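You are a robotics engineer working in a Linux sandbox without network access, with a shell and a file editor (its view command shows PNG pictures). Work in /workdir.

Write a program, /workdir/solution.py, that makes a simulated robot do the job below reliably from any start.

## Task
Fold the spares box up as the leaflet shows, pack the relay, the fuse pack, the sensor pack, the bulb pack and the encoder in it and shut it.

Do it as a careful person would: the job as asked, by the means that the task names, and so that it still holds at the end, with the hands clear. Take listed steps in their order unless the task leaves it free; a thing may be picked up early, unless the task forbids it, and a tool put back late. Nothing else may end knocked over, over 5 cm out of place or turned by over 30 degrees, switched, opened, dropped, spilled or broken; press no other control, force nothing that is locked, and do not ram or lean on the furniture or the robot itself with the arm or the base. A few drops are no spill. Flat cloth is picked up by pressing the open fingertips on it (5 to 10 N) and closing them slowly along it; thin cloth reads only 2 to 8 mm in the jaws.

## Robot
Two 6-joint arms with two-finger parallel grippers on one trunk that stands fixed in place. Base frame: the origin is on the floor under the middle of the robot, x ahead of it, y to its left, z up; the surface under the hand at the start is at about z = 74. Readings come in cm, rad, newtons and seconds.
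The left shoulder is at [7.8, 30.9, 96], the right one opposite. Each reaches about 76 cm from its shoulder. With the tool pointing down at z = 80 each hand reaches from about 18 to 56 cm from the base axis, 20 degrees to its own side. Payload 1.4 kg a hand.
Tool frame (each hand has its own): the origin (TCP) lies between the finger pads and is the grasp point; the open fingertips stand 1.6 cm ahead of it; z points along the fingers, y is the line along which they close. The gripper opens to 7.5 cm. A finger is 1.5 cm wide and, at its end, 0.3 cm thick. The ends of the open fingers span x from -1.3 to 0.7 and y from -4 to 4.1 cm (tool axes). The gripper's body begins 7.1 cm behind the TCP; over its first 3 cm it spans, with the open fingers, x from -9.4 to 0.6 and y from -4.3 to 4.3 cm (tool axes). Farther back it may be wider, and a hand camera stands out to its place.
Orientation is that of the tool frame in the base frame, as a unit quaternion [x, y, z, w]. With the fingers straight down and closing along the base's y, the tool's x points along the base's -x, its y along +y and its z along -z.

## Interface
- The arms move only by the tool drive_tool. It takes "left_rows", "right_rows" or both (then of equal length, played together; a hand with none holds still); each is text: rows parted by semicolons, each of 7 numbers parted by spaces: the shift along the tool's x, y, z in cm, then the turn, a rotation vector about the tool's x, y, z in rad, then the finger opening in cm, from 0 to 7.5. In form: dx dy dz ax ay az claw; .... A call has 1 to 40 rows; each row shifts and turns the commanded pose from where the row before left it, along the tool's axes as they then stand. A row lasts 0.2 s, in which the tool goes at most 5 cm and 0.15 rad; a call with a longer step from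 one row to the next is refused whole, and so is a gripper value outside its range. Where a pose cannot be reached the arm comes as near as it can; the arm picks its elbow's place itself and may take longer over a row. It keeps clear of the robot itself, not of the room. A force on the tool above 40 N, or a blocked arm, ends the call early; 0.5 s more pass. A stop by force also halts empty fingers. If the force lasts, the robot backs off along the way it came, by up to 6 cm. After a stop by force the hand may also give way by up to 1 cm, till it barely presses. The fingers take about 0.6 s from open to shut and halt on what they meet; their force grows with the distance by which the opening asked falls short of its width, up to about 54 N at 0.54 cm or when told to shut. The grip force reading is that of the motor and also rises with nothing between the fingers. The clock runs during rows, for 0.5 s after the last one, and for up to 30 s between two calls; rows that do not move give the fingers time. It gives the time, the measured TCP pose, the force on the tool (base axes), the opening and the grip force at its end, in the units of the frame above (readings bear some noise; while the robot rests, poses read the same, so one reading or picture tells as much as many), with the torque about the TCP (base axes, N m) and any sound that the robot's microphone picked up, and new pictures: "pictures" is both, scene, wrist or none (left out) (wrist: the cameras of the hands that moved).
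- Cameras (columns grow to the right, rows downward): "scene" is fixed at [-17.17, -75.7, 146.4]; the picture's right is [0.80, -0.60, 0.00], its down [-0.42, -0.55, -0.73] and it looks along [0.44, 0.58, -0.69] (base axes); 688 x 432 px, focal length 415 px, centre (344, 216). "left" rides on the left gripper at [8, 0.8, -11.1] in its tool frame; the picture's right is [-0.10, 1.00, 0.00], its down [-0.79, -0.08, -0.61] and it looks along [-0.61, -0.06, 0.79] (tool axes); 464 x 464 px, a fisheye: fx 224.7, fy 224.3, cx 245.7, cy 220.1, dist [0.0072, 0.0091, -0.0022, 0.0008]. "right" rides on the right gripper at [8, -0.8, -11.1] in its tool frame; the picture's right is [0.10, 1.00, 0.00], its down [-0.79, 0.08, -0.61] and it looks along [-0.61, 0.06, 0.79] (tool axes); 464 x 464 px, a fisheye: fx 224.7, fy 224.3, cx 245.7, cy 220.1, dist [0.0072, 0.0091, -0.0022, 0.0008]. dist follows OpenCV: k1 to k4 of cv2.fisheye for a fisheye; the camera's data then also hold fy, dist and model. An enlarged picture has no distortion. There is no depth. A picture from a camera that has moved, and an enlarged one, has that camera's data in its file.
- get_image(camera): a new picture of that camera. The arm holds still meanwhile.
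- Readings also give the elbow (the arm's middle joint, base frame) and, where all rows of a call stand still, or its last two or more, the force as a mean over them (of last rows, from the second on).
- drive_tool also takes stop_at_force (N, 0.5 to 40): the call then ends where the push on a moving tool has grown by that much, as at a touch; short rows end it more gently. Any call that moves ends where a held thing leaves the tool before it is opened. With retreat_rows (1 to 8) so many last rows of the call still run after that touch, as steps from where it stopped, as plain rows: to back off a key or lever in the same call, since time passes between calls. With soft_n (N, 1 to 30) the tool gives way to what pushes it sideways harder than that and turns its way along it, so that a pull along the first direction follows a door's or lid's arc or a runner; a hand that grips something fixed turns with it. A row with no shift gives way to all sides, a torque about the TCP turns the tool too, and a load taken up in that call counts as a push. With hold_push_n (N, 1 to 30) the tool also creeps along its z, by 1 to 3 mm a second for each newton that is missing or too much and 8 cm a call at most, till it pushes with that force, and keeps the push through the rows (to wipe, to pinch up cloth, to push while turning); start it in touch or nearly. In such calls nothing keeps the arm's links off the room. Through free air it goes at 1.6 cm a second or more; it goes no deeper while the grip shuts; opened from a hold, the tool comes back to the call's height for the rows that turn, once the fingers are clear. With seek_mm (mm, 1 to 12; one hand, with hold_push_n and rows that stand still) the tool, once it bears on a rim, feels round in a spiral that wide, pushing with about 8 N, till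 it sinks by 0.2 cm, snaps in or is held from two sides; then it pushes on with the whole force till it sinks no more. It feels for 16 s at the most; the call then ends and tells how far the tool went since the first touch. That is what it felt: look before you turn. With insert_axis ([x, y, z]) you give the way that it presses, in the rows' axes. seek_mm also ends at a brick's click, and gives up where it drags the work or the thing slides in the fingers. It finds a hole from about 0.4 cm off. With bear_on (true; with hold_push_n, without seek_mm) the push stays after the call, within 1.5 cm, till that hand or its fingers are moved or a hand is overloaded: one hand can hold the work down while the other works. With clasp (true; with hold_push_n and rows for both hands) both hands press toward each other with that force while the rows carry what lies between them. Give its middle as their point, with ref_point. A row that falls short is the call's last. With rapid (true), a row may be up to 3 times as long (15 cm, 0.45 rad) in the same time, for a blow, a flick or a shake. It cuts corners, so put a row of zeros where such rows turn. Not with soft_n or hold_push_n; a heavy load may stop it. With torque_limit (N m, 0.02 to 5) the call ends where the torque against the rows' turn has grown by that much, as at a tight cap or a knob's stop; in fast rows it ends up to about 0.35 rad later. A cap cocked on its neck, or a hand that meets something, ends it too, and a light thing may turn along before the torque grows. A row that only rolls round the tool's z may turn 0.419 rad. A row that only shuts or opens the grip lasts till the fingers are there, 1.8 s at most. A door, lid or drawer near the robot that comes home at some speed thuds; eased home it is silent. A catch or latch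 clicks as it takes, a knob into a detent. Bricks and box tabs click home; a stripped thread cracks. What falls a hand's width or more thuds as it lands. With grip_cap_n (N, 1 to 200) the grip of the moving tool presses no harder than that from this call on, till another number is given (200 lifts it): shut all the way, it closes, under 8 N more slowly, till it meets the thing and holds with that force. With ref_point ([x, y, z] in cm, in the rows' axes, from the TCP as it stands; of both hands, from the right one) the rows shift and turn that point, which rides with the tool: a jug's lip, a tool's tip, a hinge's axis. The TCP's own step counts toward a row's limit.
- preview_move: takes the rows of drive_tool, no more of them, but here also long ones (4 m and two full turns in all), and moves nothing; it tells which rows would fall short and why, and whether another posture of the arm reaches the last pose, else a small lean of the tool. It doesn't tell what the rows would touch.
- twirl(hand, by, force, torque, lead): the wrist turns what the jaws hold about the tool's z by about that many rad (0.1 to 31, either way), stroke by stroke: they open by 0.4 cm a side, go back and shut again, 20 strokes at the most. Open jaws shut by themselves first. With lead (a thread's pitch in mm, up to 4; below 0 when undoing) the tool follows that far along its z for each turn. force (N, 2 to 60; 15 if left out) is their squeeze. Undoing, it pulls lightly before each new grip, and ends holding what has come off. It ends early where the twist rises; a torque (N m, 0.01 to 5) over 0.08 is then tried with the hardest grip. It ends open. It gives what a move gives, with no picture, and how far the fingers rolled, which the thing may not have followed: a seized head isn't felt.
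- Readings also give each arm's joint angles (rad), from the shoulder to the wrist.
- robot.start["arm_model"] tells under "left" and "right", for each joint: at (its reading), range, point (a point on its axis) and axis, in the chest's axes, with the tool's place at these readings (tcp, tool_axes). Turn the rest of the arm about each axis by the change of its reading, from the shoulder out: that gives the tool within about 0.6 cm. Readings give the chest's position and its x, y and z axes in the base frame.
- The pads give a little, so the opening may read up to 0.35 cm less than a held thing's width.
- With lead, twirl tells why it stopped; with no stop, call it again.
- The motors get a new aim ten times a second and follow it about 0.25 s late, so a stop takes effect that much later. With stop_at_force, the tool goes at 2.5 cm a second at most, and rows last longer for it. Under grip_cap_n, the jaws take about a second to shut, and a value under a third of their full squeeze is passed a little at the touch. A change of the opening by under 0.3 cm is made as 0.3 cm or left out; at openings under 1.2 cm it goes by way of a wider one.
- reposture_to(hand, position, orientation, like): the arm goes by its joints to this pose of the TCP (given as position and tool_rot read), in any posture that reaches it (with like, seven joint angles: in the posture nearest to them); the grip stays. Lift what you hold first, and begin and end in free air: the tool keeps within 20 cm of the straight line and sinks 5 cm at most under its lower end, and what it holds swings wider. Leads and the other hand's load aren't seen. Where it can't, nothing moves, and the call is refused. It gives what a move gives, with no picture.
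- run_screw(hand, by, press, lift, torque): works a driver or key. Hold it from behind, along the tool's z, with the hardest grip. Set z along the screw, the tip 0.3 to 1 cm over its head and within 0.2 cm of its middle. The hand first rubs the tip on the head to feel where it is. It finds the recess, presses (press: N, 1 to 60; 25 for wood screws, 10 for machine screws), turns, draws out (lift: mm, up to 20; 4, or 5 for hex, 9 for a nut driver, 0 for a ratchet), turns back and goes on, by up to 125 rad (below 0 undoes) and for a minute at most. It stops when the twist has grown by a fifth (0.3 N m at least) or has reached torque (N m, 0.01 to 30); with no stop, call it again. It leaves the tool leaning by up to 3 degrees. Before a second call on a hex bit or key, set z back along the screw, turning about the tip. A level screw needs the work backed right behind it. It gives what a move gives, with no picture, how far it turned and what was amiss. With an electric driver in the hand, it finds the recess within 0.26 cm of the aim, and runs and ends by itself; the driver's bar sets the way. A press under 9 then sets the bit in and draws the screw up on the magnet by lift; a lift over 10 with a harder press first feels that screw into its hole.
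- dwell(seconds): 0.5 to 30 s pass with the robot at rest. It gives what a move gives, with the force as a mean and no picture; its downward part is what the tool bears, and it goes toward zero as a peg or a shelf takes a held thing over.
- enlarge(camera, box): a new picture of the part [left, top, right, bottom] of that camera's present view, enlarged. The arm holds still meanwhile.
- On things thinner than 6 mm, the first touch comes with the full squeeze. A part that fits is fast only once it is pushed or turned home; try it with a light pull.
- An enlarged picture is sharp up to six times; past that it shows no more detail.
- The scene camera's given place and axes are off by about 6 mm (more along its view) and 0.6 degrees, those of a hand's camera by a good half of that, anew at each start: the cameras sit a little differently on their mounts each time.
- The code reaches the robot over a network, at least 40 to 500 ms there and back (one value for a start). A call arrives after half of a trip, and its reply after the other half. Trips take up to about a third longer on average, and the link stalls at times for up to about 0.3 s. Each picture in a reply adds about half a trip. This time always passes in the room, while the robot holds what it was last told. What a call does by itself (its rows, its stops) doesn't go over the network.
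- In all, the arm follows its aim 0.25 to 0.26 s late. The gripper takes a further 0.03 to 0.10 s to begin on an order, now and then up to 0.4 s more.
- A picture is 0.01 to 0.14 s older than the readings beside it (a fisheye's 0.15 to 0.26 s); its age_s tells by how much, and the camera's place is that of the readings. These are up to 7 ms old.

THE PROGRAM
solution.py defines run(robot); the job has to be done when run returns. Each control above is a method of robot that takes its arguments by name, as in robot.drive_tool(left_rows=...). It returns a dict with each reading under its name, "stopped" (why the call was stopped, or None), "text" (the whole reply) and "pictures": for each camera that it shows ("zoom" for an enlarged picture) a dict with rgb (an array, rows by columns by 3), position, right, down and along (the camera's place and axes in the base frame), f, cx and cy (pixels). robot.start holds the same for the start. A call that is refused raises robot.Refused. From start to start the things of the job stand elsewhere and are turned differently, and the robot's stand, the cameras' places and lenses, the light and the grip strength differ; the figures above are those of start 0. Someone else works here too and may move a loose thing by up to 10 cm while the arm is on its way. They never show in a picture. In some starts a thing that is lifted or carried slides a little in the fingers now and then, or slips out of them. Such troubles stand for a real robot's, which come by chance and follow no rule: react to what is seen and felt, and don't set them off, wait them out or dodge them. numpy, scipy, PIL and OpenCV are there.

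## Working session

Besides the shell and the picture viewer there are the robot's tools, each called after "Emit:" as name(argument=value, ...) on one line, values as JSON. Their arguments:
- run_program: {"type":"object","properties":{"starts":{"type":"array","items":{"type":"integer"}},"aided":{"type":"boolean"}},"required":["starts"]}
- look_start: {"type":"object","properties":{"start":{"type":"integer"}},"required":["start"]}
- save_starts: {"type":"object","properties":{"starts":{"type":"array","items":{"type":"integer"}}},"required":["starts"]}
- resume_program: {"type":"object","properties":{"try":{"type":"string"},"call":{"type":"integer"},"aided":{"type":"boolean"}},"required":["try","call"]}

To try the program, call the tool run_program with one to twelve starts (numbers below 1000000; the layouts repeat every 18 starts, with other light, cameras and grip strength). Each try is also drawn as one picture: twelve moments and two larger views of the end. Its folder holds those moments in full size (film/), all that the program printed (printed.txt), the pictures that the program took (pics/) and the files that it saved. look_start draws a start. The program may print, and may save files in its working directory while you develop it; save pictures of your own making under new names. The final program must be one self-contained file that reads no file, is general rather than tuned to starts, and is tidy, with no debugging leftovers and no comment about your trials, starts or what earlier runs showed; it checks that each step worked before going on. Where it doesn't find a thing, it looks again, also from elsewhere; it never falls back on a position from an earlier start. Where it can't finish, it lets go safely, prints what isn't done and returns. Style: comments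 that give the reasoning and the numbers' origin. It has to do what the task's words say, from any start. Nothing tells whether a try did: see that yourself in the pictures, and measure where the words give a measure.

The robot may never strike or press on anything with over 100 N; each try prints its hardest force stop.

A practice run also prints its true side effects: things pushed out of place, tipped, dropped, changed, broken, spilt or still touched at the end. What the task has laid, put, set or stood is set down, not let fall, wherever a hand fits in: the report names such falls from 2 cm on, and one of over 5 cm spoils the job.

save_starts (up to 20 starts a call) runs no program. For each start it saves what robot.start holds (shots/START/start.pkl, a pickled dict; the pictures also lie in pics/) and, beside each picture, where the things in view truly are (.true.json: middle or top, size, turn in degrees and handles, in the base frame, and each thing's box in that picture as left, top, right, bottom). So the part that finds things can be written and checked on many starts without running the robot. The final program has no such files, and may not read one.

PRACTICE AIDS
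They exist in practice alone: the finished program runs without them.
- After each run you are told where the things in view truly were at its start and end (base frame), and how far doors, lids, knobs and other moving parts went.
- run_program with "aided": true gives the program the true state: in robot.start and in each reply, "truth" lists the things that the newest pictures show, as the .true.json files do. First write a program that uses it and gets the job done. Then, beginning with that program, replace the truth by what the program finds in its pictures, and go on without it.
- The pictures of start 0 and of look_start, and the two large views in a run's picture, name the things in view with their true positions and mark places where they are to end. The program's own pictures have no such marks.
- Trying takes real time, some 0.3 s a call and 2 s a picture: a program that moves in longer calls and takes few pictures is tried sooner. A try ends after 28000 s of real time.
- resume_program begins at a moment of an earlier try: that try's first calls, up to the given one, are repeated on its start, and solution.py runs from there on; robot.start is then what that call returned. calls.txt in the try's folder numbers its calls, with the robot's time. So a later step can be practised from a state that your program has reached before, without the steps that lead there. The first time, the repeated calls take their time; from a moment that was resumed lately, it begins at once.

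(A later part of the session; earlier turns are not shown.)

```bash
cd /workdir; cat src/j_job.py | sed -n 1,420p
```

```text
# ---------------------------------------------------------------------------------------------------- the job
# A crease that has been bent to some angle springs back to 55 % of what that angle exceeds 14 degrees by, or to 64 %
# if it was held there this long (s). So a wall has to go to about 150 degrees to stand upright by itself.
SETTING = 10
EARS = ["left back ear", "right back ear", "left front ear", "right front ear"]


class Job:
    def __init__(self, robot):
        self.hands = Hands(robot)
        self.planner = Planner(self.hands)
        self.packed = {}                   # the items in the box, by name, with their poses in its frame
        self.tried = (None,)               # the key of the way that was chosen last

    @property
    def box(self):
        return self.hands.box

    def until(self, done, step, review, tries=6):
        """Repeats a step till it is done. When it fails, the hands draw back, `review` looks how things stand, and the
        way that failed counts as dearer from then on."""
        while not done():
            try:
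                step()
            except Failed as failure:
                print("   FAILED", failure)  # dbg
                tries -= 1
                if not tries:
                    raise
                self.planner.spurned.append(self.tried)
                self.hands.withdraw()
                review()

    # ------------------------------------------------------------------------------------------------ looking
    def look(self, h, ranges={}, slack=1.5, rival=None, sure=True):
        """Corrects the box's place, and the angles of the named creases within their ranges, from the hand's picture;
        or takes the angles of `rival`, if they fit better. Returns the view if the box's edges agree with the result
        and, if it has to be `sure`, with no other."""
        view = self.hands.picture(h)
        for slack, least in ((slack, 25), (10, 50)):       # somebody may have moved the box by 10 cm
            box, free = search(view, self.box, slack, ranges), ranges
            if rival:
                other = search(view, self.box.bent(rival), slack, {})
                box, free = max((box, free), (other, {}), key=lambda fit: view.agreement(fit[0], True))
            # Creases that were never touched are flat; the others, and the ears of a standing wall, may have given a little.
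            touched = abs(box.angles) + np.isin(NAMES, EARS) * box.angles[PARENT] > 1
            box, points, bad = refine(view, box, .1, np.where(np.isin(NAMES, ",".join(free).split(",")), 20, np.where(touched, 2, .01)))
            if points and len(points[0]) > least + bad:
                if sure and not decided(view, box, free):
                    return None
                self.hands.box = box
                return view
        return None

    def inspect(self, ranges={}, rival=None, eye=(0, 2, 27)):
        """Looks at the box from a viewpoint near `eye`, and from others if that shows nothing for sure."""
        used, points = [], apply(self.box.base, [(x, y, 3) for x in (-11, 11) for y in (-11, 0, 14)])
        for names, ends in ranges.items():                 # the panels in question count most, wherever they may stand
            name = names.split(",")[-1]
            corners = np.insert(OUTLINE[NAMES.index(name)], 2, 0, 1)
            points = np.vstack([points] + [self.box.bent(dict.fromkeys(names.split(","), a)).point(name, corners) for a in ends])
        for sure in (True, True, False, False):
            h = self.hands.vantage(points, apply(self.box.base, eye), used)
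            view = h and self.look(h, ranges, 3, rival, sure)
            if view:
                return self.notice(view)
            used += [self.hands.arm[h].camera(self.hands.joints(h))[:3, 3]] if h else []
            if not sure:
                ranges = {**{n: (40, 93) for n in SIDES if 40 < self.box[n] and self.box["front"] < 80}, **ranges}
        raise Failed("the box can't be made out")

    def sight(self, views, item, reach=np.inf, least=1.3, anywhere=False):
        """Corrects the item's place if the views show it within `reach` of where it was. Only at first may it be among
        what the map takes for things that have to stay."""
        room, others = self.hands.room, [other.T[:3, 3] for other in self.hands.loose if other is not item]
        others += [apply(self.box.base, other.T[:3, 3]) for other in self.packed.values()]
        T = find_item(views, item.name, self.box, lambda p: (norm(p - item.T[:3, 3]) < reach and lookup(room.inland, p) > -1 and
                                                             (anywhere or lookup(room.to_things, p) > 0) and all(norm(p - o) > 2.5 for o in others)), least)
        if T is not None:                  # of the headings that look alike, the one nearest to the old one is kept
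            change = wrapped(2 * (heading(T) - heading(item.T))) / 2 * (item.name != "encoder")
            item.T = pose(turn(Z, heading(item.T) + change), T[:3, 3])
        return T is not None

    def notice(self, view):
        """Keeps track of loose items that happen to be in plain sight, since somebody may move them."""
        for item in self.hands.loose:
            before = item.T
            if norm(before[:3, 3] - view.T[:3, 3]) < 45 and self.sight([view], item, 12, 1.45):
                if norm(item.T[:3, 3] - before[:3, 3]) < 2 or np.isfinite(self.box.hit(view.T[:3, 3], unit(item.T[None, :3, 3] - view.T[:3, 3]))).any():
                    item.T = before

    def seek(self, item, anywhere=False):
        """Looks for an item from over its last place, and then all over the table. Returns the views."""
        hands, last, views = self.hands, item.T[:3, 3], []
        places = GRID[10::36, 10::36].reshape(-1, 3)
        places = places[lookup(hands.room.inland, places) > 3]
        for place in [last, last, *places[np.argsort(norm(places - last))]]:
            h = hands.vantage(place + 7 * np.array([X, -X, Y, -Y]), place + 26 * Z, [view.T[:3, 3] for view in views])
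            views += [hands.picture(h)] if h else []
            if h and self.sight(views[-1:], item, least=1.3 if anywhere or item.name == "encoder" else 1.1, anywhere=anywhere):
                return views
        raise Failed("the %s is not in sight" % item.name)

    def take_stock(self):
        hands = self.hands
        views = survey(hands)
        for name in SIZES:
            item = Item(name, pose(p=apply(self.box.base, -20 * Y)))
            if not self.sight(views, item, anywhere=True):
                views += self.seek(item, anywhere=True)
            hands.loose.append(item)
        hands.room = Room(views, self.box, hands.loose)

    # ------------------------------------------------------------------------------------------------ getting there
    def plan(self, ways, holders=list):
        """A way for the step and one to hold the box for it. If there is no good one as things lie, the box is first
        drawn to a better place, and items that are in the way are carried off."""
        hands, planner = self.hands, self.planner
        for final in (False, False, False, True):
            choices = ways(), holders()
            here = planner.choose(*choices, self.box.base[None], litter=hands.litter())
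            # A way with upright hands, well inside their reach, costs about 3, and so does such a holder.
            safe = here and planner.footing(self.box.base) > planner.FOOTING
            if final or safe and here.cost < 4.5 + 3 * bool(here.holder):
                break
            bases, effort, grip = planner.places()
            there = planner.choose(*choices, bases, effort, allowed=lambda place: not place or grip(place))
            if not there or safe and here.cost < there.cost + 1:
                break
            goal, drawer = bases[there.place], grip(there.place) if there.place else None
            print("  plan: here %s there %.1f" % (here and round(here.cost, 1), there.cost), there.way.key)  # dbg
            self.clear([(w, goal) for w in (there.way, there.holder, drawer) if w] + [(drawer, self.box.base)] * bool(drawer),
                       planner.sweep(goal) if drawer else NOTHING)
            if drawer:
                self.draw(drawer, goal)
        if not here:
            raise Failed("the hands can't get to the box")
        self.tried = here.way.key
        print(here.way.key, here.holder and here.holder.key, "cost %.1f" % here.cost)  # dbg
        return here.way, here.holder

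    def hover(self, way, base, claw=None, alone=False):
        """Takes the hand to the first pose of its way. Tells whether that was far."""
        hands, h = self.hands, way.hand
        goal, claw = hands.arm[h].solve(base @ way.poses[0]), way.openings[0] if claw is None else claw
        far = norm(goal - hands.joints(h))
        if far > .05 or abs(claw - hands.claw[h]) > .1:
            hands.travel(h, goal, claw, alone, **{} if hands.carrier else {"grip_cap_n": 200})
        return far > .45

    def approach(self, way, second=None):
        """Brings the hand over its work, and the other hand over the `second` way's, and makes sure by a look that
        the box is still where these ways fit."""
        hands, ways = self.hands, [way, second] if second else [way]
        for again in (False, True):
            if not second:
                hands.park(OTHER[way.hand])
            far = [self.hover(w, self.box.base, alone=w is second) for w in ways]
            if again or not any(far):
                return
            before, view = self.box.base, self.look(way.hand) or second and self.look(second.hand)
            self.notice(view) if view else self.inspect()
            if any(np.isinf(self.planner.costs([w], self.box.base[None], 0)) or self.planner.gap(w, self.box.base, hands.litter()) < -.8 for w in ways):
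                raise Failed("the box or an item has been moved")
            if view and norm(self.box.base[:3, 3] - before[:3, 3]) < 1.5:
                return

    def bear(self, h, T, point, force, aside=np.zeros(3)):
        """Sets the hand down on the card before it pushes: the aim for a push lies well to one side of the spot.
        Returns the force that it bears with."""
        # The force is reckoned from the motors, so friction and a fast ramp can take it to the robot's limit of 40 N.
        for share in (1, .8, .65):
            push = np.outer([0, 0, .3, 1], aside) - np.outer([2, 2, .6 * force, force], share * Z)
            if not self.hands.follow(h, [T] * 4, push=(push, point), step=1.2):
                return share * force
        raise Failed("the %s hand can't bear on the card" % h)

    def grasp(self, way):
        """Comes down astride a wall and shuts on it."""
        self.hands.settle(way.hand, self.box.base @ way.poses[1])
        self.hands.follow(way.hand, self.box.base @ blend(way.poses[1], way.poses[2], [.3, .6, 1, 1]), [3.5, 2, 0, 0], still=2)
        if not .1 < self.hands.opening(way.hand) < (1.5 if way.name == "front" else .7):
            raise Failed("the %s is not between the fingers" % way.name)

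    def let_go(self, way):
        hands, base = self.hands, self.box.base
        if isinstance(way, Hold):
            # The locked front leaves a side 3 degrees of play, and one that leans in would catch the lid's wing.
            last = way.leant if hands.clicks >= 2 else way.poses[2]
            hands.follow(way.hand, base @ [last, last, last], [0, 0, 1.5], step=2.5)
        hands.follow(way.hand, base @ way.poses[1::-1], way.openings[1::-1], step=3)

    def draw(self, way, goal):
        """Draws the box to `goal` by one of its walls, held 0.4 cm high so that the hand can't press it on the table."""
        hands, h, self.tried = self.hands, way.hand, way.key
        print("draw", way.key, goal[:2, 3], "%.0f" % heading(goal))  # dbg
        before = self.box.base
        self.approach(way)
        base = self.box.base
        if norm(base[:3, 3] - before[:3, 3]) > 2 or cdist(hands.litter()[:, :2], self.planner.sweep(goal)[len(FACE):, :2]).min(initial=9) < .3:
            raise Failed("the box or an item has been moved")
        self.grasp(way)
        if not hands.follow(h, raised(blend(base, goal, np.linspace(0, 1, 7)) @ way.poses[2], .4), step=1.5):
            hands.settle(h, goal @ way.poses[2])
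        hands.box = Box(hands.pose(h) @ inv(way.poses[2]), self.box.angles).flat()
        self.let_go(way)
        self.look(h, slack=3) or self.inspect()

    def both(self, ways, holders):
        """Plans a step for two hands, brings them to their places, and holds the box down with one of them."""
        hands = self.hands
        way, holder = self.plan(ways, holders)
        if holder is None:
            self.approach(way)
            return way, holder
        self.approach(holder, way)
        if isinstance(holder, Hold):
            self.grasp(holder)
            self.bear(holder.hand, self.box.base @ holder.poses[2], TIP, holder.force)
        else:
            # On the narrow top of the front wall, a push toward the lid keeps the fingers from sliding off outward.
            high = holder.stands[0, 2] > 1
            hands.settle(holder.hand, self.box.base @ raised(holder.poses[1], 1), within=.15 if high else .4)
            self.bear(holder.hand, self.box.base @ raised(holder.poses[1], -.2), holder.point, holder.force, 2.5 * high * self.box.base[:3, 1])
            print("     holder at", apply(inv(self.box.base) @ hands.pose(holder.hand), holder.point))  # dbg
        self.look(way.hand)
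        return way, holder

    def shove(self, way, first, last, stride, most, tries=4):
        """Pushes along the way's path against a crease. The arm yields by about 1 cm for every 2 N, so it goes by
        strides, and after each the push is corrected, by `most` N at most, for what the fingertip is off. Returns the
        angle that the tip has got to."""
        hands, h, base = self.hands, way.hand, self.box.base
        tips = apply(base @ way.path, way.points)
        goal, reached, forward, aside = first, first, 0.0, np.zeros(3)
        for _ in range(3 * (last - first) // stride + tries):
            part = np.r_[goal + 3:min(reached + stride, last):3, max(goal, min(reached + stride, last))]
            goal, ahead = part[-1], rotate(base, way.ahead[part])
            push = rotate(base, way.pushes[part]) + forward * ahead + aside
            if hands.follow(h, base @ way.path[part], way.claws[part], (push, way.points[part]), step=1.5):
                raise Failed("the %s hand was stopped at the %s" % (h, way.name))
            tip = apply(hands.pose(h), way.points[goal])
            reached = max(reached, norm(tips[:goal + 1] - tip).argmin())
            lag, off = (tips[goal] - tip) @ ahead[-1], tips[reached] - tip
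            off -= off @ ahead[-1] * ahead[-1]
            forward, aside = np.clip(forward + 1.2 * lag, -5, most), np.clip(aside + off, -4, 4)
            print("    goal %.0f at %.0f lag %.1f off" % (way.angles[goal], way.angles[reached], lag), (tip - tips[goal]) @ base[:3, :3], "fw %.1f op %.1f g%.0f" % (forward, hands.opening(h), hands.now[h + "_gripper_force"]))  # dbg
            if goal == last and lag < .3:
                break
        return way.angles[reached]

    def push_up(self, way):
        """Gets a fingertip under a panel's raised edge and pushes till its wall stands."""
        h, base, rise = way.hand, self.box.base, np.r_[0:way.bent:3, way.bent]
        self.hands.settle(h, base @ raised(way.poses[1], .7), within=.25)
        push = rotate(base, way.pushes[rise])
        self.hands.follow(h, base @ way.poses[1], push=(-way.touch * Z, way.points[0]), still=1)
        self.hands.follow(h, base @ way.path[0], way.claws[0], (push[0] - way.touch * Z, way.points[0]), step=1.5, still=1)
        if way.name == "front": self.tell(way, "under")  # dbg
        if self.hands.follow(h, base @ way.path[rise], way.claws[rise], (push, TIP), step=1.5):
            raise Failed("the %s hand was stopped at the %s wall" % (h, way.name))
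        self.tell(way, "up")  # dbg

    # ------------------------------------------------------------------------------------------------ walls and ears
    def pin(self, way, force, tilt, opening, claw=None, on=-1, **options):
        """Tilts and closes the hand while its inner finger pins the card where it is. The push bears on the point
        `on`, from -1 at the inner finger to 1 at the outer one."""
        tilt, opening = np.broadcast_arrays(np.atleast_1d(tilt), opening)
        # With both tips down the push is shared; it passes to the inner one as the outer one rises.
        point = way.finger(opening, np.interp(tilt, [-2, 3], [-.6, -1]) + on + 1)
        return self.hands.follow(way.hand, self.box.base @ way.at(tilt, opening, -way.inset, -.4), opening if claw is None else claw,
                                 (-force * Z, point), step=1.2, **options)

    def lift(self, way, force):
        """A flap that lies too flat to get behind is taken up by friction: the outer pad presses on its edge with 12 N,
        and the hand tilts and closes so that the pad follows the edge's arc."""
        hands, length, angle = self.hands, way.length, way.angle
        touch = way.inset + length * cos(angle)
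        for force in force * np.array([.92, .8, .7]):      # the pad's first touch jolts the force toward the robot's limit
            if not (self.pin(way, force, way.level, touch + .1, still=1) or self.pin(way, force, way.level, touch, touch - 1, still=3, grip_cap_n=12)):
                break
        self.tell(way, "edge %.2f" % touch)  # dbg
        inset = np.clip(hands.opening(way.hand) + .1 - length * cos(angle), way.inset - .6, way.inset + .6)
        a = np.arange(angle + 4, 80, 4)
        x, z, up = length * cos(a) + inset, length * sin(a) - CARD / 2, length * sin(angle) - CARD / 2
        opening = np.sqrt(x * x + z * z - up * up)
        tilt = atan(z, x) - atan(up, opening)
        return self.pin(way, force, tilt[tilt < way.tilt], opening[tilt < way.tilt], opening[tilt < way.tilt] - .9)

    def hook(self, way, force, last):
        """The outer finger closes on a raised flap till it stands, then climbs its back and bends it over to `last`."""
        a, level = np.linspace(80, last, 10), np.arange(OPEN, way.inset + .9, -.5)
        r = np.interp(a, [80, 130], [1, min(way.length - 1.3, (way.inset * sin(way.tilt) - .1) / sin(140 - way.tilt))])
        x, z = r * cos(a) + CARD * sin(a) + way.inset, r * sin(a) - CARD * cos(a) - CARD / 2
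        tilt, opening = np.minimum(np.r_[0 * level, atan(z, x)], way.tilt), np.r_[level, np.maximum(np.hypot(x, z), 1.3)]
        return self.pin(way, force, tilt, opening, on=np.interp(np.r_[0 * level, a], [135, 165], [-1, -.55]), grip_cap_n=15, still=1)

    def fold(self, goals, stations=(-5, -2.5, 0, 2.5, 5), tilts=(49, 42, 35, 28)):
        """Folds flaps up, pass by pass. `goals` has for each the angle that it is to stay at, and the one that it is
        bent to. A flap that falls short again and again is bent farther each time, and in the end may stay a little lower."""
        hands, short, least = self.hands, Counter(), {name: goal[0] for name, goal in goals.items()}
        creases = {name: "top,inner" if name == "top" else name for name in goals}
        todo = lambda: [n for n in goals if self.box[creases[n]] < least[n]]
        ranges = lambda name: {creases[name]: (0, 30 if name == "top" else 95)}
        review = lambda name: self.inspect(ranges(name), eye=(0, 20 * ("flap" in goals), 27))

        def once():
            way, _ = self.plan(lambda: [way for n in todo() for way in combinations(
                Fold, self.box, name=[n], station=[s * (.6 if "wing" in n else 1) for s in stations], tilt=tilts, **Astride.CHOICES)])
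            h, hooks, (enough, last) = way.hand, way.angle >= way.HOOKS, goals[way.name]
            self.approach(way)
            hands.settle(h, self.box.base @ way.at(-2, OPEN, -way.inset, 1), within=.15)
            force = self.bear(h, self.box.base @ way.at(way.level, OPEN, -way.inset, -.4), way.finger(OPEN, -.6), way.force)
            stopped = self.hook(way, force, last + 4 * min(short[way.name], 2)) if hooks else self.lift(way, force)
            if stopped:
                hands.play(h, hands.aim[h], OPEN, still=2)
            else:
                self.tell(way, "bent")  # dbg
                hands.wait(SETTING if hooks or way.name == "top" else 3)
            # The hand opens with a light hold on the card, and rises straight off it so as not to drag it along.
            along = rotate(inv(self.box.base @ way.frame), hands.pose(h)[:3, 2])
            tilt = atan(along[0], -along[2])
            if not stopped:
                self.pin(way, 10, tilt, np.linspace(hands.opening(h), OPEN, 4)[1:])
            away = [*way.at([tilt, tilt, tilt, tilt / 2], OPEN, -way.inset, [.15, 1.5, 3, 7]), way.poses[-1] if hooks else way.at(-2, OPEN, -way.inset, 7)]
            hands.follow(h, self.box.base @ away, OPEN)
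            self.look(h, ranges(way.name), 3) or review(way.name)
            short[way.name] += enough - 14 < way.angle
            least[way.name] = enough - 2 * np.clip(short[way.name] - 1, 0, 3)
            if way.name not in todo():
                least[way.name] = enough - 6       # from now on only a knock counts, not the scatter of the pictures
            elif self.box[way.creases] < way.angle + 2:
                raise Failed("the %s does not stay up" % way.name)

        # Work on one flap may knock another down, so they are all looked at again at the end.
        for names in ([], goals if len(goals) > 1 else []):
            for name in names:
                review(name)
            self.until(lambda: not todo(), once, lambda: review(self.tried[1] if self.tried[0] == "Fold" else todo()[0]), 12)

    def pins(self, spots, force):
        return combinations(Press, self.hands.arm, self.box.base, force, spot=spots, **Press.CHOICES)

    def fold_ears(self):
        hands, todo = self.hands, lambda: [n for n in EARS if self.box[n] < 73]
        # The box is pinned by its base, or by a panel that still lies flat.
        spots = [(x, y, CARD / 2) for x in (-4, 0, 4) for y in (-4, 0, 4)] + [(0, y, CARD / 2) for y in (-10.5, 10.5, 17)]

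        def once():
            way, holder = self.both(lambda: combinations(Poke, self.box, name=todo(), **Poke.CHOICES), lambda: self.pins(spots, 18))
            h, base, back = way.hand, self.box.base, np.flatnonzero(way.angles >= 63)[::-3]
            hands.settle(h, base @ way.path[0])
            self.shove(way, 0, len(way.path) - 1, 12, 8)
            hands.wait(SETTING)
            hands.follow(h, base @ way.path[back], push=(rotate(base, way.pushes[back]) * np.linspace(.6, 0, len(back))[:, None], END), step=2)
            hands.follow(h, base @ way.poses[-1])
            self.let_go(holder)
            hands.box = self.box.bent({way.name: 82})
            self.inspect({way.name: (0, 95), NAMES[PARENT[NAMES.index(way.name)]]: (60, 93)})
            if way.name in todo():
                raise Failed("the %s does not stay in" % way.name)

        self.until(lambda: not todo(), once, lambda: self.inspect({n: (0, 95) for n in todo()}), 8)

    # ------------------------------------------------------------------------------------------------ the front
    def straighten(self, name):
        """A crease's friction holds a wall anywhere within some 7 degrees; after a pinch it stands at the upper end."""
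        found = self.planner.choose(self.planner.grips([name]), [], self.box.base[None], litter=self.hands.litter())
        if found:
            self.approach(found.way)
            self.grasp(found.way)
            self.let_go(found.way)
            self.hands.box = self.box.bent({name: self.box[name] + 4})

    def rock(self, way):
        """The tabs meet the base 20 degrees early. Tilted outward, the inner pad draws the wall up and over. Upright
        again, so that it does not jam, a light grip then slides to the wall's foot and drags the tabs into their slots."""
        hands, h, base = self.hands, way.hand, self.box.base

        def squeeze(tilt, height, down, grip):
            hands.follow(h, base @ way.at(tilt, 0, -.34, height), 0, (3 * base[:3, 1] - down * Z, TIP), step=2, still=3, grip_cap_n=grip)
            self.tell(way, "squeeze %d %.1f %d %d" % (tilt, height, down, grip))  # dbg
            if hands.opening(h) < .3:
                raise Failed("the front wall is not between the fingers")

        for stage in ((-8, 1.6, 0, 200), (0, 1.6, 0, 200), (0, .5, 20, 10), (0, .5, 20, 6), (0, .5, 14, 40), (8, .5, 14, 40)):
            if hands.clicks < 2:
                squeeze(*stage)
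        squeeze(0, .8, 0, 20)
        hands.follow(h, hands.pose(h), 5, still=3)
        hands.follow(h, raised(hands.pose(h), 9), grip_cap_n=200)

    def roll(self):
        """The front ears stop the front wall at upright only if a side wall stands true, so the other hand grips one."""
        tilts = [-50] if self.box["front"] < 20 else [-50, -42, -34]       # only a flat hand gets under a low edge
        choices = (lambda: combinations(Roll, self.box, station=[-2, 0, 2], tilt=tilts, **Astride.CHOICES),
                   lambda: self.planner.grips(force=18.0))
        self.plan(*choices)
        for name in SIDES:
            if self.box[name] < 82:
                self.straighten(name)
        way, holder = self.both(*choices)
        self.hands.clicks = 0
        self.push_up(way)
        if self.shove(way, way.bent, len(way.path) - 7, 7, 12) < 145:
            raise Failed("the inner wall does not go down")
        self.rock(way)
        self.let_go(holder)

    def seat(self):
        """Presses on the rolled wall's top till its tabs click home."""
        hands = self.hands
        way, _ = self.both(lambda: combinations(Seat, hand=HANDS, station=[-4, 0, 4], sign=[1, -1], lean=[-20, 0, 20]), list)
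        hands.settle(way.hand, self.box.base @ raised(way.poses[1], 1), within=.2)
        for force in (8, 16, 24):
            if hands.clicks < 2:
                hands.follow(way.hand, [self.box.base @ raised(way.poses[1], -.3)] * 2, push=(-force * Z, TIP), step=1.2)
        self.let_go(way)
```

```bash
cd /workdir; sed -n 420,700p src/j_job.py; cat src/k_main.py
```

```text
        self.let_go(way)

    def close_front(self):
        hands, presses = self.hands, []
        rolled = dict.fromkeys(FRONT[:3] + SIDES + EARS[2:], 90)
        review = lambda: self.inspect({"front": (0, 72), "top,inner": (0, 66)}, rolled, (0, -8, 26))

        def once():
            if self.box["front"] < 80:
                if self.box["front"] + self.box["top,inner"] < 19:     # a slight bend lets a finger under the strip's edge
                    self.fold({"top": (23, 0)}, (-1, 0, 1), (49, 42))
                self.roll()
            elif len(presses) % 2 == 0:
                way, _ = self.both(lambda: combinations(Hold, name=["front"], station=[-2, 0, 2], force=[18.0], **Astride.CHOICES), list)
                presses.append(way)
                self.grasp(way)
                self.rock(way)
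            else:
                presses.append(self.seat())
                self.planner.spurned.append(self.tried)
            review()
            if self.box["front"] < 80:
                raise Failed("the front wall springs open")

        self.until(lambda: self.box["front"] >= 80 and (hands.clicks >= 2 or len(presses) > 5), once, review, 8)

    # ------------------------------------------------------------------------------------------------ the items
    def carry(self, item, way, turned, goal, boxed=False):
        """Takes the item up and sets it down at `goal`, which moves along with the box if `boxed`."""
        hands, h, self.tried = self.hands, way.hand, way.key
        print("carry", item.name, way.key, item.T[:2, 3], "->", goal[:2, 3])  # dbg
        before = item.T
        hands.park(OTHER[h])
        self.hover(way, before @ turned)
        if not self.sight([hands.picture(h)], item, 13, 1.1):
            self.seek(item)
            hands.park(OTHER[h])
        source = item.T @ turned
        print("   seen off by", (inv(before) @ item.T)[:2, 3], "%.0f" % heading(inv(before) @ item.T), hands.robot.item(item))  # dbg
        if np.isinf(self.planner.costs([way], source[None], -3)) or self.planner.gap(way, source, hands.litter(item), self.box) < -.5:
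            raise Failed("the %s has been moved" % item.name)
        if norm(hands.pose(h)[:3, 3] - (source @ way.poses[0])[:3, 3]) > 2.5:
            self.hover(way, source)
        hands.settle(h, source @ way.poses[1])
        hands.follow(h, source @ way.poses[2], push=(-Z, TIP), step=1.5)
        if apply(hands.pose(h), TIP)[2] > apply(source @ way.poses[2], TIP)[2] + 1:
            raise Failed("a finger has landed on the %s" % item.name)
        hands.play(h, hands.aim[h], 0, still=1, grip_cap_n=20)
        width = hands.opening(h)
        print("   width %.2f" % width, "tip", apply(inv(source) @ hands.pose(h), TIP))  # dbg
        hands.loose.remove(item)
        hands.carrier = h
        try:
            held = lambda: hands.opening(h) > 1.2
            if held():
                hands.follow(h, source @ way.poses[[1, 0]], step=2.5)
            if held():
                self.hover(way, goal, 0)
            if held() and boxed:
                slot = inv(self.box.base) @ goal
                self.look(h)
                goal = self.box.base @ slot
            if held():
                hands.settle(h, goal @ way.poses[1], within=.3)
                hands.follow(h, raised(goal @ way.poses[2], -.1), push=(-2 * Z, TIP), step=1.5)
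            if not held():
                raise Failed("the %s is not in the fingers" % item.name)
            if apply(hands.pose(h), TIP)[2] > apply(goal @ way.poses[2], TIP)[2] + 1.5:
                raise Failed("the %s has met something on its way down" % item.name)
            hands.play(h, hands.aim[h], hands.opening(h) + 1.1, still=2)
            hands.carrier = None
        finally:
            under = hands.pose(h) @ inv(way.poses[2])
            item.T = pose(turn(Z, heading(under)), [*under[:2, 3], TABLE])
            hands.loose.append(item)
        hands.follow(h, goal @ way.poses[[1, 0]], step=2.5)
        hands.play(h, hands.aim[h], OPEN, grip_cap_n=200)
        # In the box, a wall or another item may hide it; there it can only lie where the fingers have let it go.
        if not self.sight([hands.picture(h)], item, 4, 1.1) and not boxed:
            self.seek(item)
        print("   put off by", (inv(goal) @ item.T)[:2, 3], hands.robot.item(item))  # dbg

    def rake(self, item):
        hands = self.hands
        cloud = np.vstack([self.box.cloud(), hands.litter(item)])
        # It goes 9 cm, best toward x = 42, the middle of the hands' reach, and to where there is room round it.
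        shifts = 9 * turn(Z, np.arange(0, 360, 20.0))[:, 0]
        path = apply(item.T, shifts * np.array([.5, 1])[:, None, None])
        room = np.minimum(hands.room.gap(path), cKDTree(cloud).query(path)[0]) - item.size[0] / 2
        worth = np.minimum(room[1], 5) - abs(path[1, :, 0] - 42)
        ways = [way for k in np.argsort(-worth) if room[:, k].min() > 1
                for way in self.planner.ranked(combinations(Rake, hands.arm, item, shifts[k], **Rake.CHOICES), item.T, 2)[:40]]
        # The balls that wrap the hand are a little generous, so a tight way is better than none.
        way = next((way for least in (.6, 0, -.6) for way in ways if self.planner.gap(way, item.T, hands.litter(item), self.box) > least), None)
        if way is None:
            raise Failed("the %s is out of reach" % item.name)
        h, self.tried, before = way.hand, way.key, item.T
        print("rake", item.name, way.key, item.T[:2, 3])  # dbg
        hands.park(OTHER[h])
        self.hover(way, item.T)
        self.sight([hands.picture(h)], item, 13, 1.1)
        if norm(item.T[:3, 3] - before[:3, 3]) > 3:
            raise Failed("the %s has been moved" % item.name)
        before = item.T
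        print("   ", hands.robot.item(item))  # dbg
        hands.settle(h, before @ raised(way.poses[1], 1.2))
        self.bear(h, before @ way.poses[1], way.point, way.force)
        hands.follow(h, before @ blend(way.poses[1], way.poses[2], [.25, .5, .75, 1]), push=(-way.force * Z, way.point), step=1)
        hands.follow(h, before @ way.poses[2:], step=2)
        item.T = before @ pose(p=way.shift)
        self.sight([hands.picture(h)], item, 13, 1.1) or self.seek(item)
        print("   ", hands.robot.item(item))  # dbg
        if norm(item.T[:3, 3] - before[:3, 3]) < 2:
            raise Failed("the %s does not come along" % item.name)

    def clear(self, uses, ground):
        """Carries items off that lie on this ground, or in the way of the hands in these uses (way, place of the box)."""
        balls = [self.hands.arm[way.hand].balls(self.hands.arm[way.hand].solve(base @ way.poses), way.openings) for way, base in uses]
        centres = np.vstack([ground] + [c.reshape(-1, 3) for c, _ in balls])
        radii = np.concatenate([np.ones(len(ground))] + [np.tile(r, len(c)) for c, r in balls])
        zone = centres[centres[:, 2] - radii < TABLE + 4]
        todo = lambda: [item for item in self.hands.loose if (cdist(item.cloud(), centres) - radii).min() < 1]
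        moving = []

        def once():
            for item in todo():
                found = self.planner.transfer(item, *self.planner.spots(item, zone))
                if found:
                    moving.append(item)
                    return self.carry(item, *found)
            for item in todo():
                item.bother += 3
            raise Failed("the %s can't be got out of the way" % todo()[0].name)

        self.until(lambda: not todo() or len(moving) > 8, once, lambda: self.seek(moving[-1]) if moving else None, 3)

    def slots(self, item):
        """The free ones of six places in the box, as poses in its frame. Items lie lengthwise from its front to its
        back, clear of where the lid's flap (y below -6.2) and its wings come down."""
        poses = pose(turn(Z, [[90], [-90]]), [(x, y, CARD / 2) for x in (-5, 0, 5) for y in (item.size[0] / 2 - 5.7, 6.9 - item.size[0] / 2)]).reshape(-1, 4, 4)
        taken = np.vstack([other.cloud() for other in self.packed.values()] + [apply(inv(self.box.base), self.hands.litter(item))])
        return poses[[cdist(apply(T, item.points)[:, :2], taken[:, :2]).min(initial=9) > .8 for T in poses]]

    def inside(self, item):
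        return (abs(apply(inv(self.box.base), item.cloud())[:, :2] - (0, .7)) < (9.3, 7.7)).all()

    def stow(self, item):
        item.T = inv(self.box.base) @ item.T
        self.hands.loose.remove(item)
        self.packed[item.name] = item

    def pack(self):
        hands, planner, moving = self.hands, self.planner, []

        def once():
            moving.append(hands.loose[0])
            if len(moving) > 25:
                raise Failed("the %s does not get into the box" % moving[-1].name)
            for item in sorted(hands.loose, key=lambda item: -item.size[0]):
                found = planner.transfer(item, self.box.base @ self.slots(item), boxed=True)
                if found:
                    moving[-1] = item
                    self.carry(item, *found, boxed=True)
                    if not self.inside(item):
                        raise Failed("the %s does not lie in the box" % item.name)
                    return self.stow(item)
                if self.inside(item):          # it has slipped into the box, to where no grip fits
                    return self.stow(item)
            # No grip suits both an item and the box: the item goes by way of a place where one does, or is raked to one.
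            item = moving[-1]
            found = planner.by_way(item, self.box.base @ self.slots(item))
            self.carry(item, *found) if found else self.rake(item)

        self.until(lambda: not hands.loose, once, lambda: (self.inspect(), self.seek(moving[-1])), 10)

    # ------------------------------------------------------------------------------------------------ the lid
    def edge(self):
        """Where the middle of the lid's front edge is, in the box's frame."""
        return apply(inv(self.box.base), self.box.point("lid", PIVOT[NAMES.index("flap")]))

    def raise_lid(self):
        """Leaves the lid's edge high enough for a finger to get under it, with the hand clear of the table."""
        hands, review = self.hands, lambda: self.inspect({"back": (0, 45)}, eye=(14, 10, 26))

        def once():
            way, holder = self.both(lambda: combinations(Raise, self.box, name=["flap", "right wing", "left wing"], station=[-2, 0, 2], **Astride.CHOICES),
                                    lambda: self.planner.grips(force=16.0, height=2.9, stations=(-4, -2)))
            h, base = way.hand, self.box.base
            self.grasp(way)
            self.shove(way, 0, len(way.path) - 1, 12, 8)
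            hands.wait(SETTING)
            hands.follow(h, base @ way.rest, step=1.5)
            here = hands.pose(h)
            hands.follow(h, [here, here, here @ pose(p=-7 * Z)], [3, 5, 5], step=2)
            hands.box = self.box.bent({"back": 22})
            self.let_go(holder)
            review()
            if self.edge()[2] < 4.8:
                raise Failed("the lid does not stay up")

        self.until(lambda: self.edge()[2] >= 4.8, once, review)

    def shutting(self):
        """The ways to shut the lid, and to hold the box for that by the top of its front wall."""
        ways = lambda: combinations(Shut, self.box, station=[-2.5, 0, 2.5], tilt=[-42, -34, -26], **Astride.CHOICES)
        return ways, lambda: self.pins([(x, -7.82, 4.85) for x in (-2.5, 0, 2.5)], 10) if ways()[0].shared else []

    def tuck(self, way):
        """Once it bears on the front wall, the flap won't slide. So the inner finger pushes it in while it hangs free,
        and the outer one then lowers the lid; if that sinks past its landing, the flap is behind the wall."""
        hands, h, base = self.hands, way.hand, self.box.base
        for opening in (4.4, 3.7, 3):
            openings = np.linspace(hands.claw[h], opening, 3)
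            hands.follow(h, base @ [way.tuck(way.NEAR + up, claw) for up, claw in enumerate(openings)], openings, step=1, still=2, grip_cap_n=12)
            self.tell(way, "pushed %.1f" % opening)  # dbg
            hands.follow(h, base @ way.tuck(way.LANDS + 3, opening), opening, (-3 * Z, way.finger(opening, 1)), step=1, still=2)
            self.tell(way, "lowered")  # dbg
            if apply(inv(base) @ hands.pose(h), way.finger(hands.opening(h), 1))[2] < way.tips[np.searchsorted(way.angles, way.LANDS), 2] - .15:
                break
        else:
            raise Failed("the lid's flap does not go in")
        opening = max(hands.opening(h) + 1.2, 5.6)
        hands.follow(h, base @ way.tuck(way.LANDS + 3, opening), opening, (-3 * Z, way.finger(opening, 1)), step=1)
        # The lid is pressed home, and forward, since the push on its flap has leant the back wall out.
        for lid, down, forward in ((84, 2, 0), (90, 2, 0), (90, 7, 2), (90, 12, 3)):
            hands.follow(h, base @ way.path[np.searchsorted(way.angles, lid)], OPEN, (-down * Z - forward * base[:3, 1], way.finger(OPEN, 1)), step=1, still=1)
            self.tell(way, "pressed %d" % down)  # dbg
        hands.wait(SETTING)
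        hands.follow(h, base @ [raised(way.path[-1], up) for up in (0, 2, 8)], step=1.5, grip_cap_n=200)

    def shut(self):
        hands, shut = self.hands, lambda: self.edge()[1] < -6 and self.edge()[2] < 5.9
        review = lambda: self.inspect({"back": (10, 92), "lid": (0, 92)}, {"back": 90, "lid": 90}, (15, -6, 24))

        def once():
            way, holder = self.both(*self.shutting())
            h, (alone, near) = way.hand, np.searchsorted(way.angles, [way.ALONE, way.NEAR])
            if holder:
                self.push_up(way)
                if self.shove(way, way.bent, alone, 12, 6) < way.ALONE - 5:
                    raise Failed("the lid's wings do not go in")
                hands.box = self.box.bent({"back": 90, "lid": way.ALONE, EARS[0]: 90, EARS[1]: 90})
                self.let_go(holder)
                hands.follow(holder.hand, self.box.base @ holder.poses[0] @ pose(p=-6 * Z), step=3)
                hands.travel(holder.hand, PARKED[holder.hand], alone=True)
                self.look(h, {"lid": (35, 65)}, 2)
            else:
                hands.settle(h, self.box.base @ way.path[0])
            self.shove(way, alone if holder else 0, near, 6, 3, tries=1)
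            hands.box = self.box.bent({"back": 90, "lid": way.NEAR})
            for _ in range(2):
                self.look(h, {"lid": (40, 90)}, 1)
                if self.box["back,lid"] < 90 + way.NEAR - 12:
                    raise Failed("the lid does not go down")
                hands.settle(h, self.box.base @ way.tuck(way.NEAR, OPEN), within=.2)
            self.tell(way, "tilted")  # dbg
            self.tuck(way)
            hands.box = self.box.bent({"back": 90, "lid": 90})
            review()
            if not shut():
                raise Failed("the lid does not stay shut")

        self.until(shut, once, review)

    def steps(self):
        """The leaflet's steps in their order, with the packing before the last."""
        return [("finding the blank and the items", self.take_stock),
                ("folding the sides up", lambda: self.fold(dict.fromkeys(SIDES, (80, 149)))),
                ("turning the ears in", self.fold_ears),
                ("raising the front wall and locking it over the ears", self.close_front),
                # Under 85 degrees a wing catches on its side's top. The flap is left lower, to rub on the front wall and hold the lid.
                ("folding the lid's wings and flap up", lambda: self.fold({"right wing": (87, 155), "left wing": (87, 155), "flap": (78, 147)})),
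                ("raising the lid", self.raise_lid),
                # With the box already where the lid can be shut, it need not be drawn about full.
                ("packing the items", lambda: (self.plan(*self.shutting()), self.pack())),
                ("shutting the lid", self.shut)]


def run(robot):
    job = Job(robot)
    steps = job.steps()
    try:
        while steps:
            steps[0][1]()
            steps.pop(0)
    except Failed as failure:
        print("Not done: %s; %s." % (", ".join(name for name, _ in steps), failure))
    if not steps and job.hands.clicks < 2:
        print("Not sure: the front wall's tabs were not both heard to click home.")
    job.hands.retire()
```

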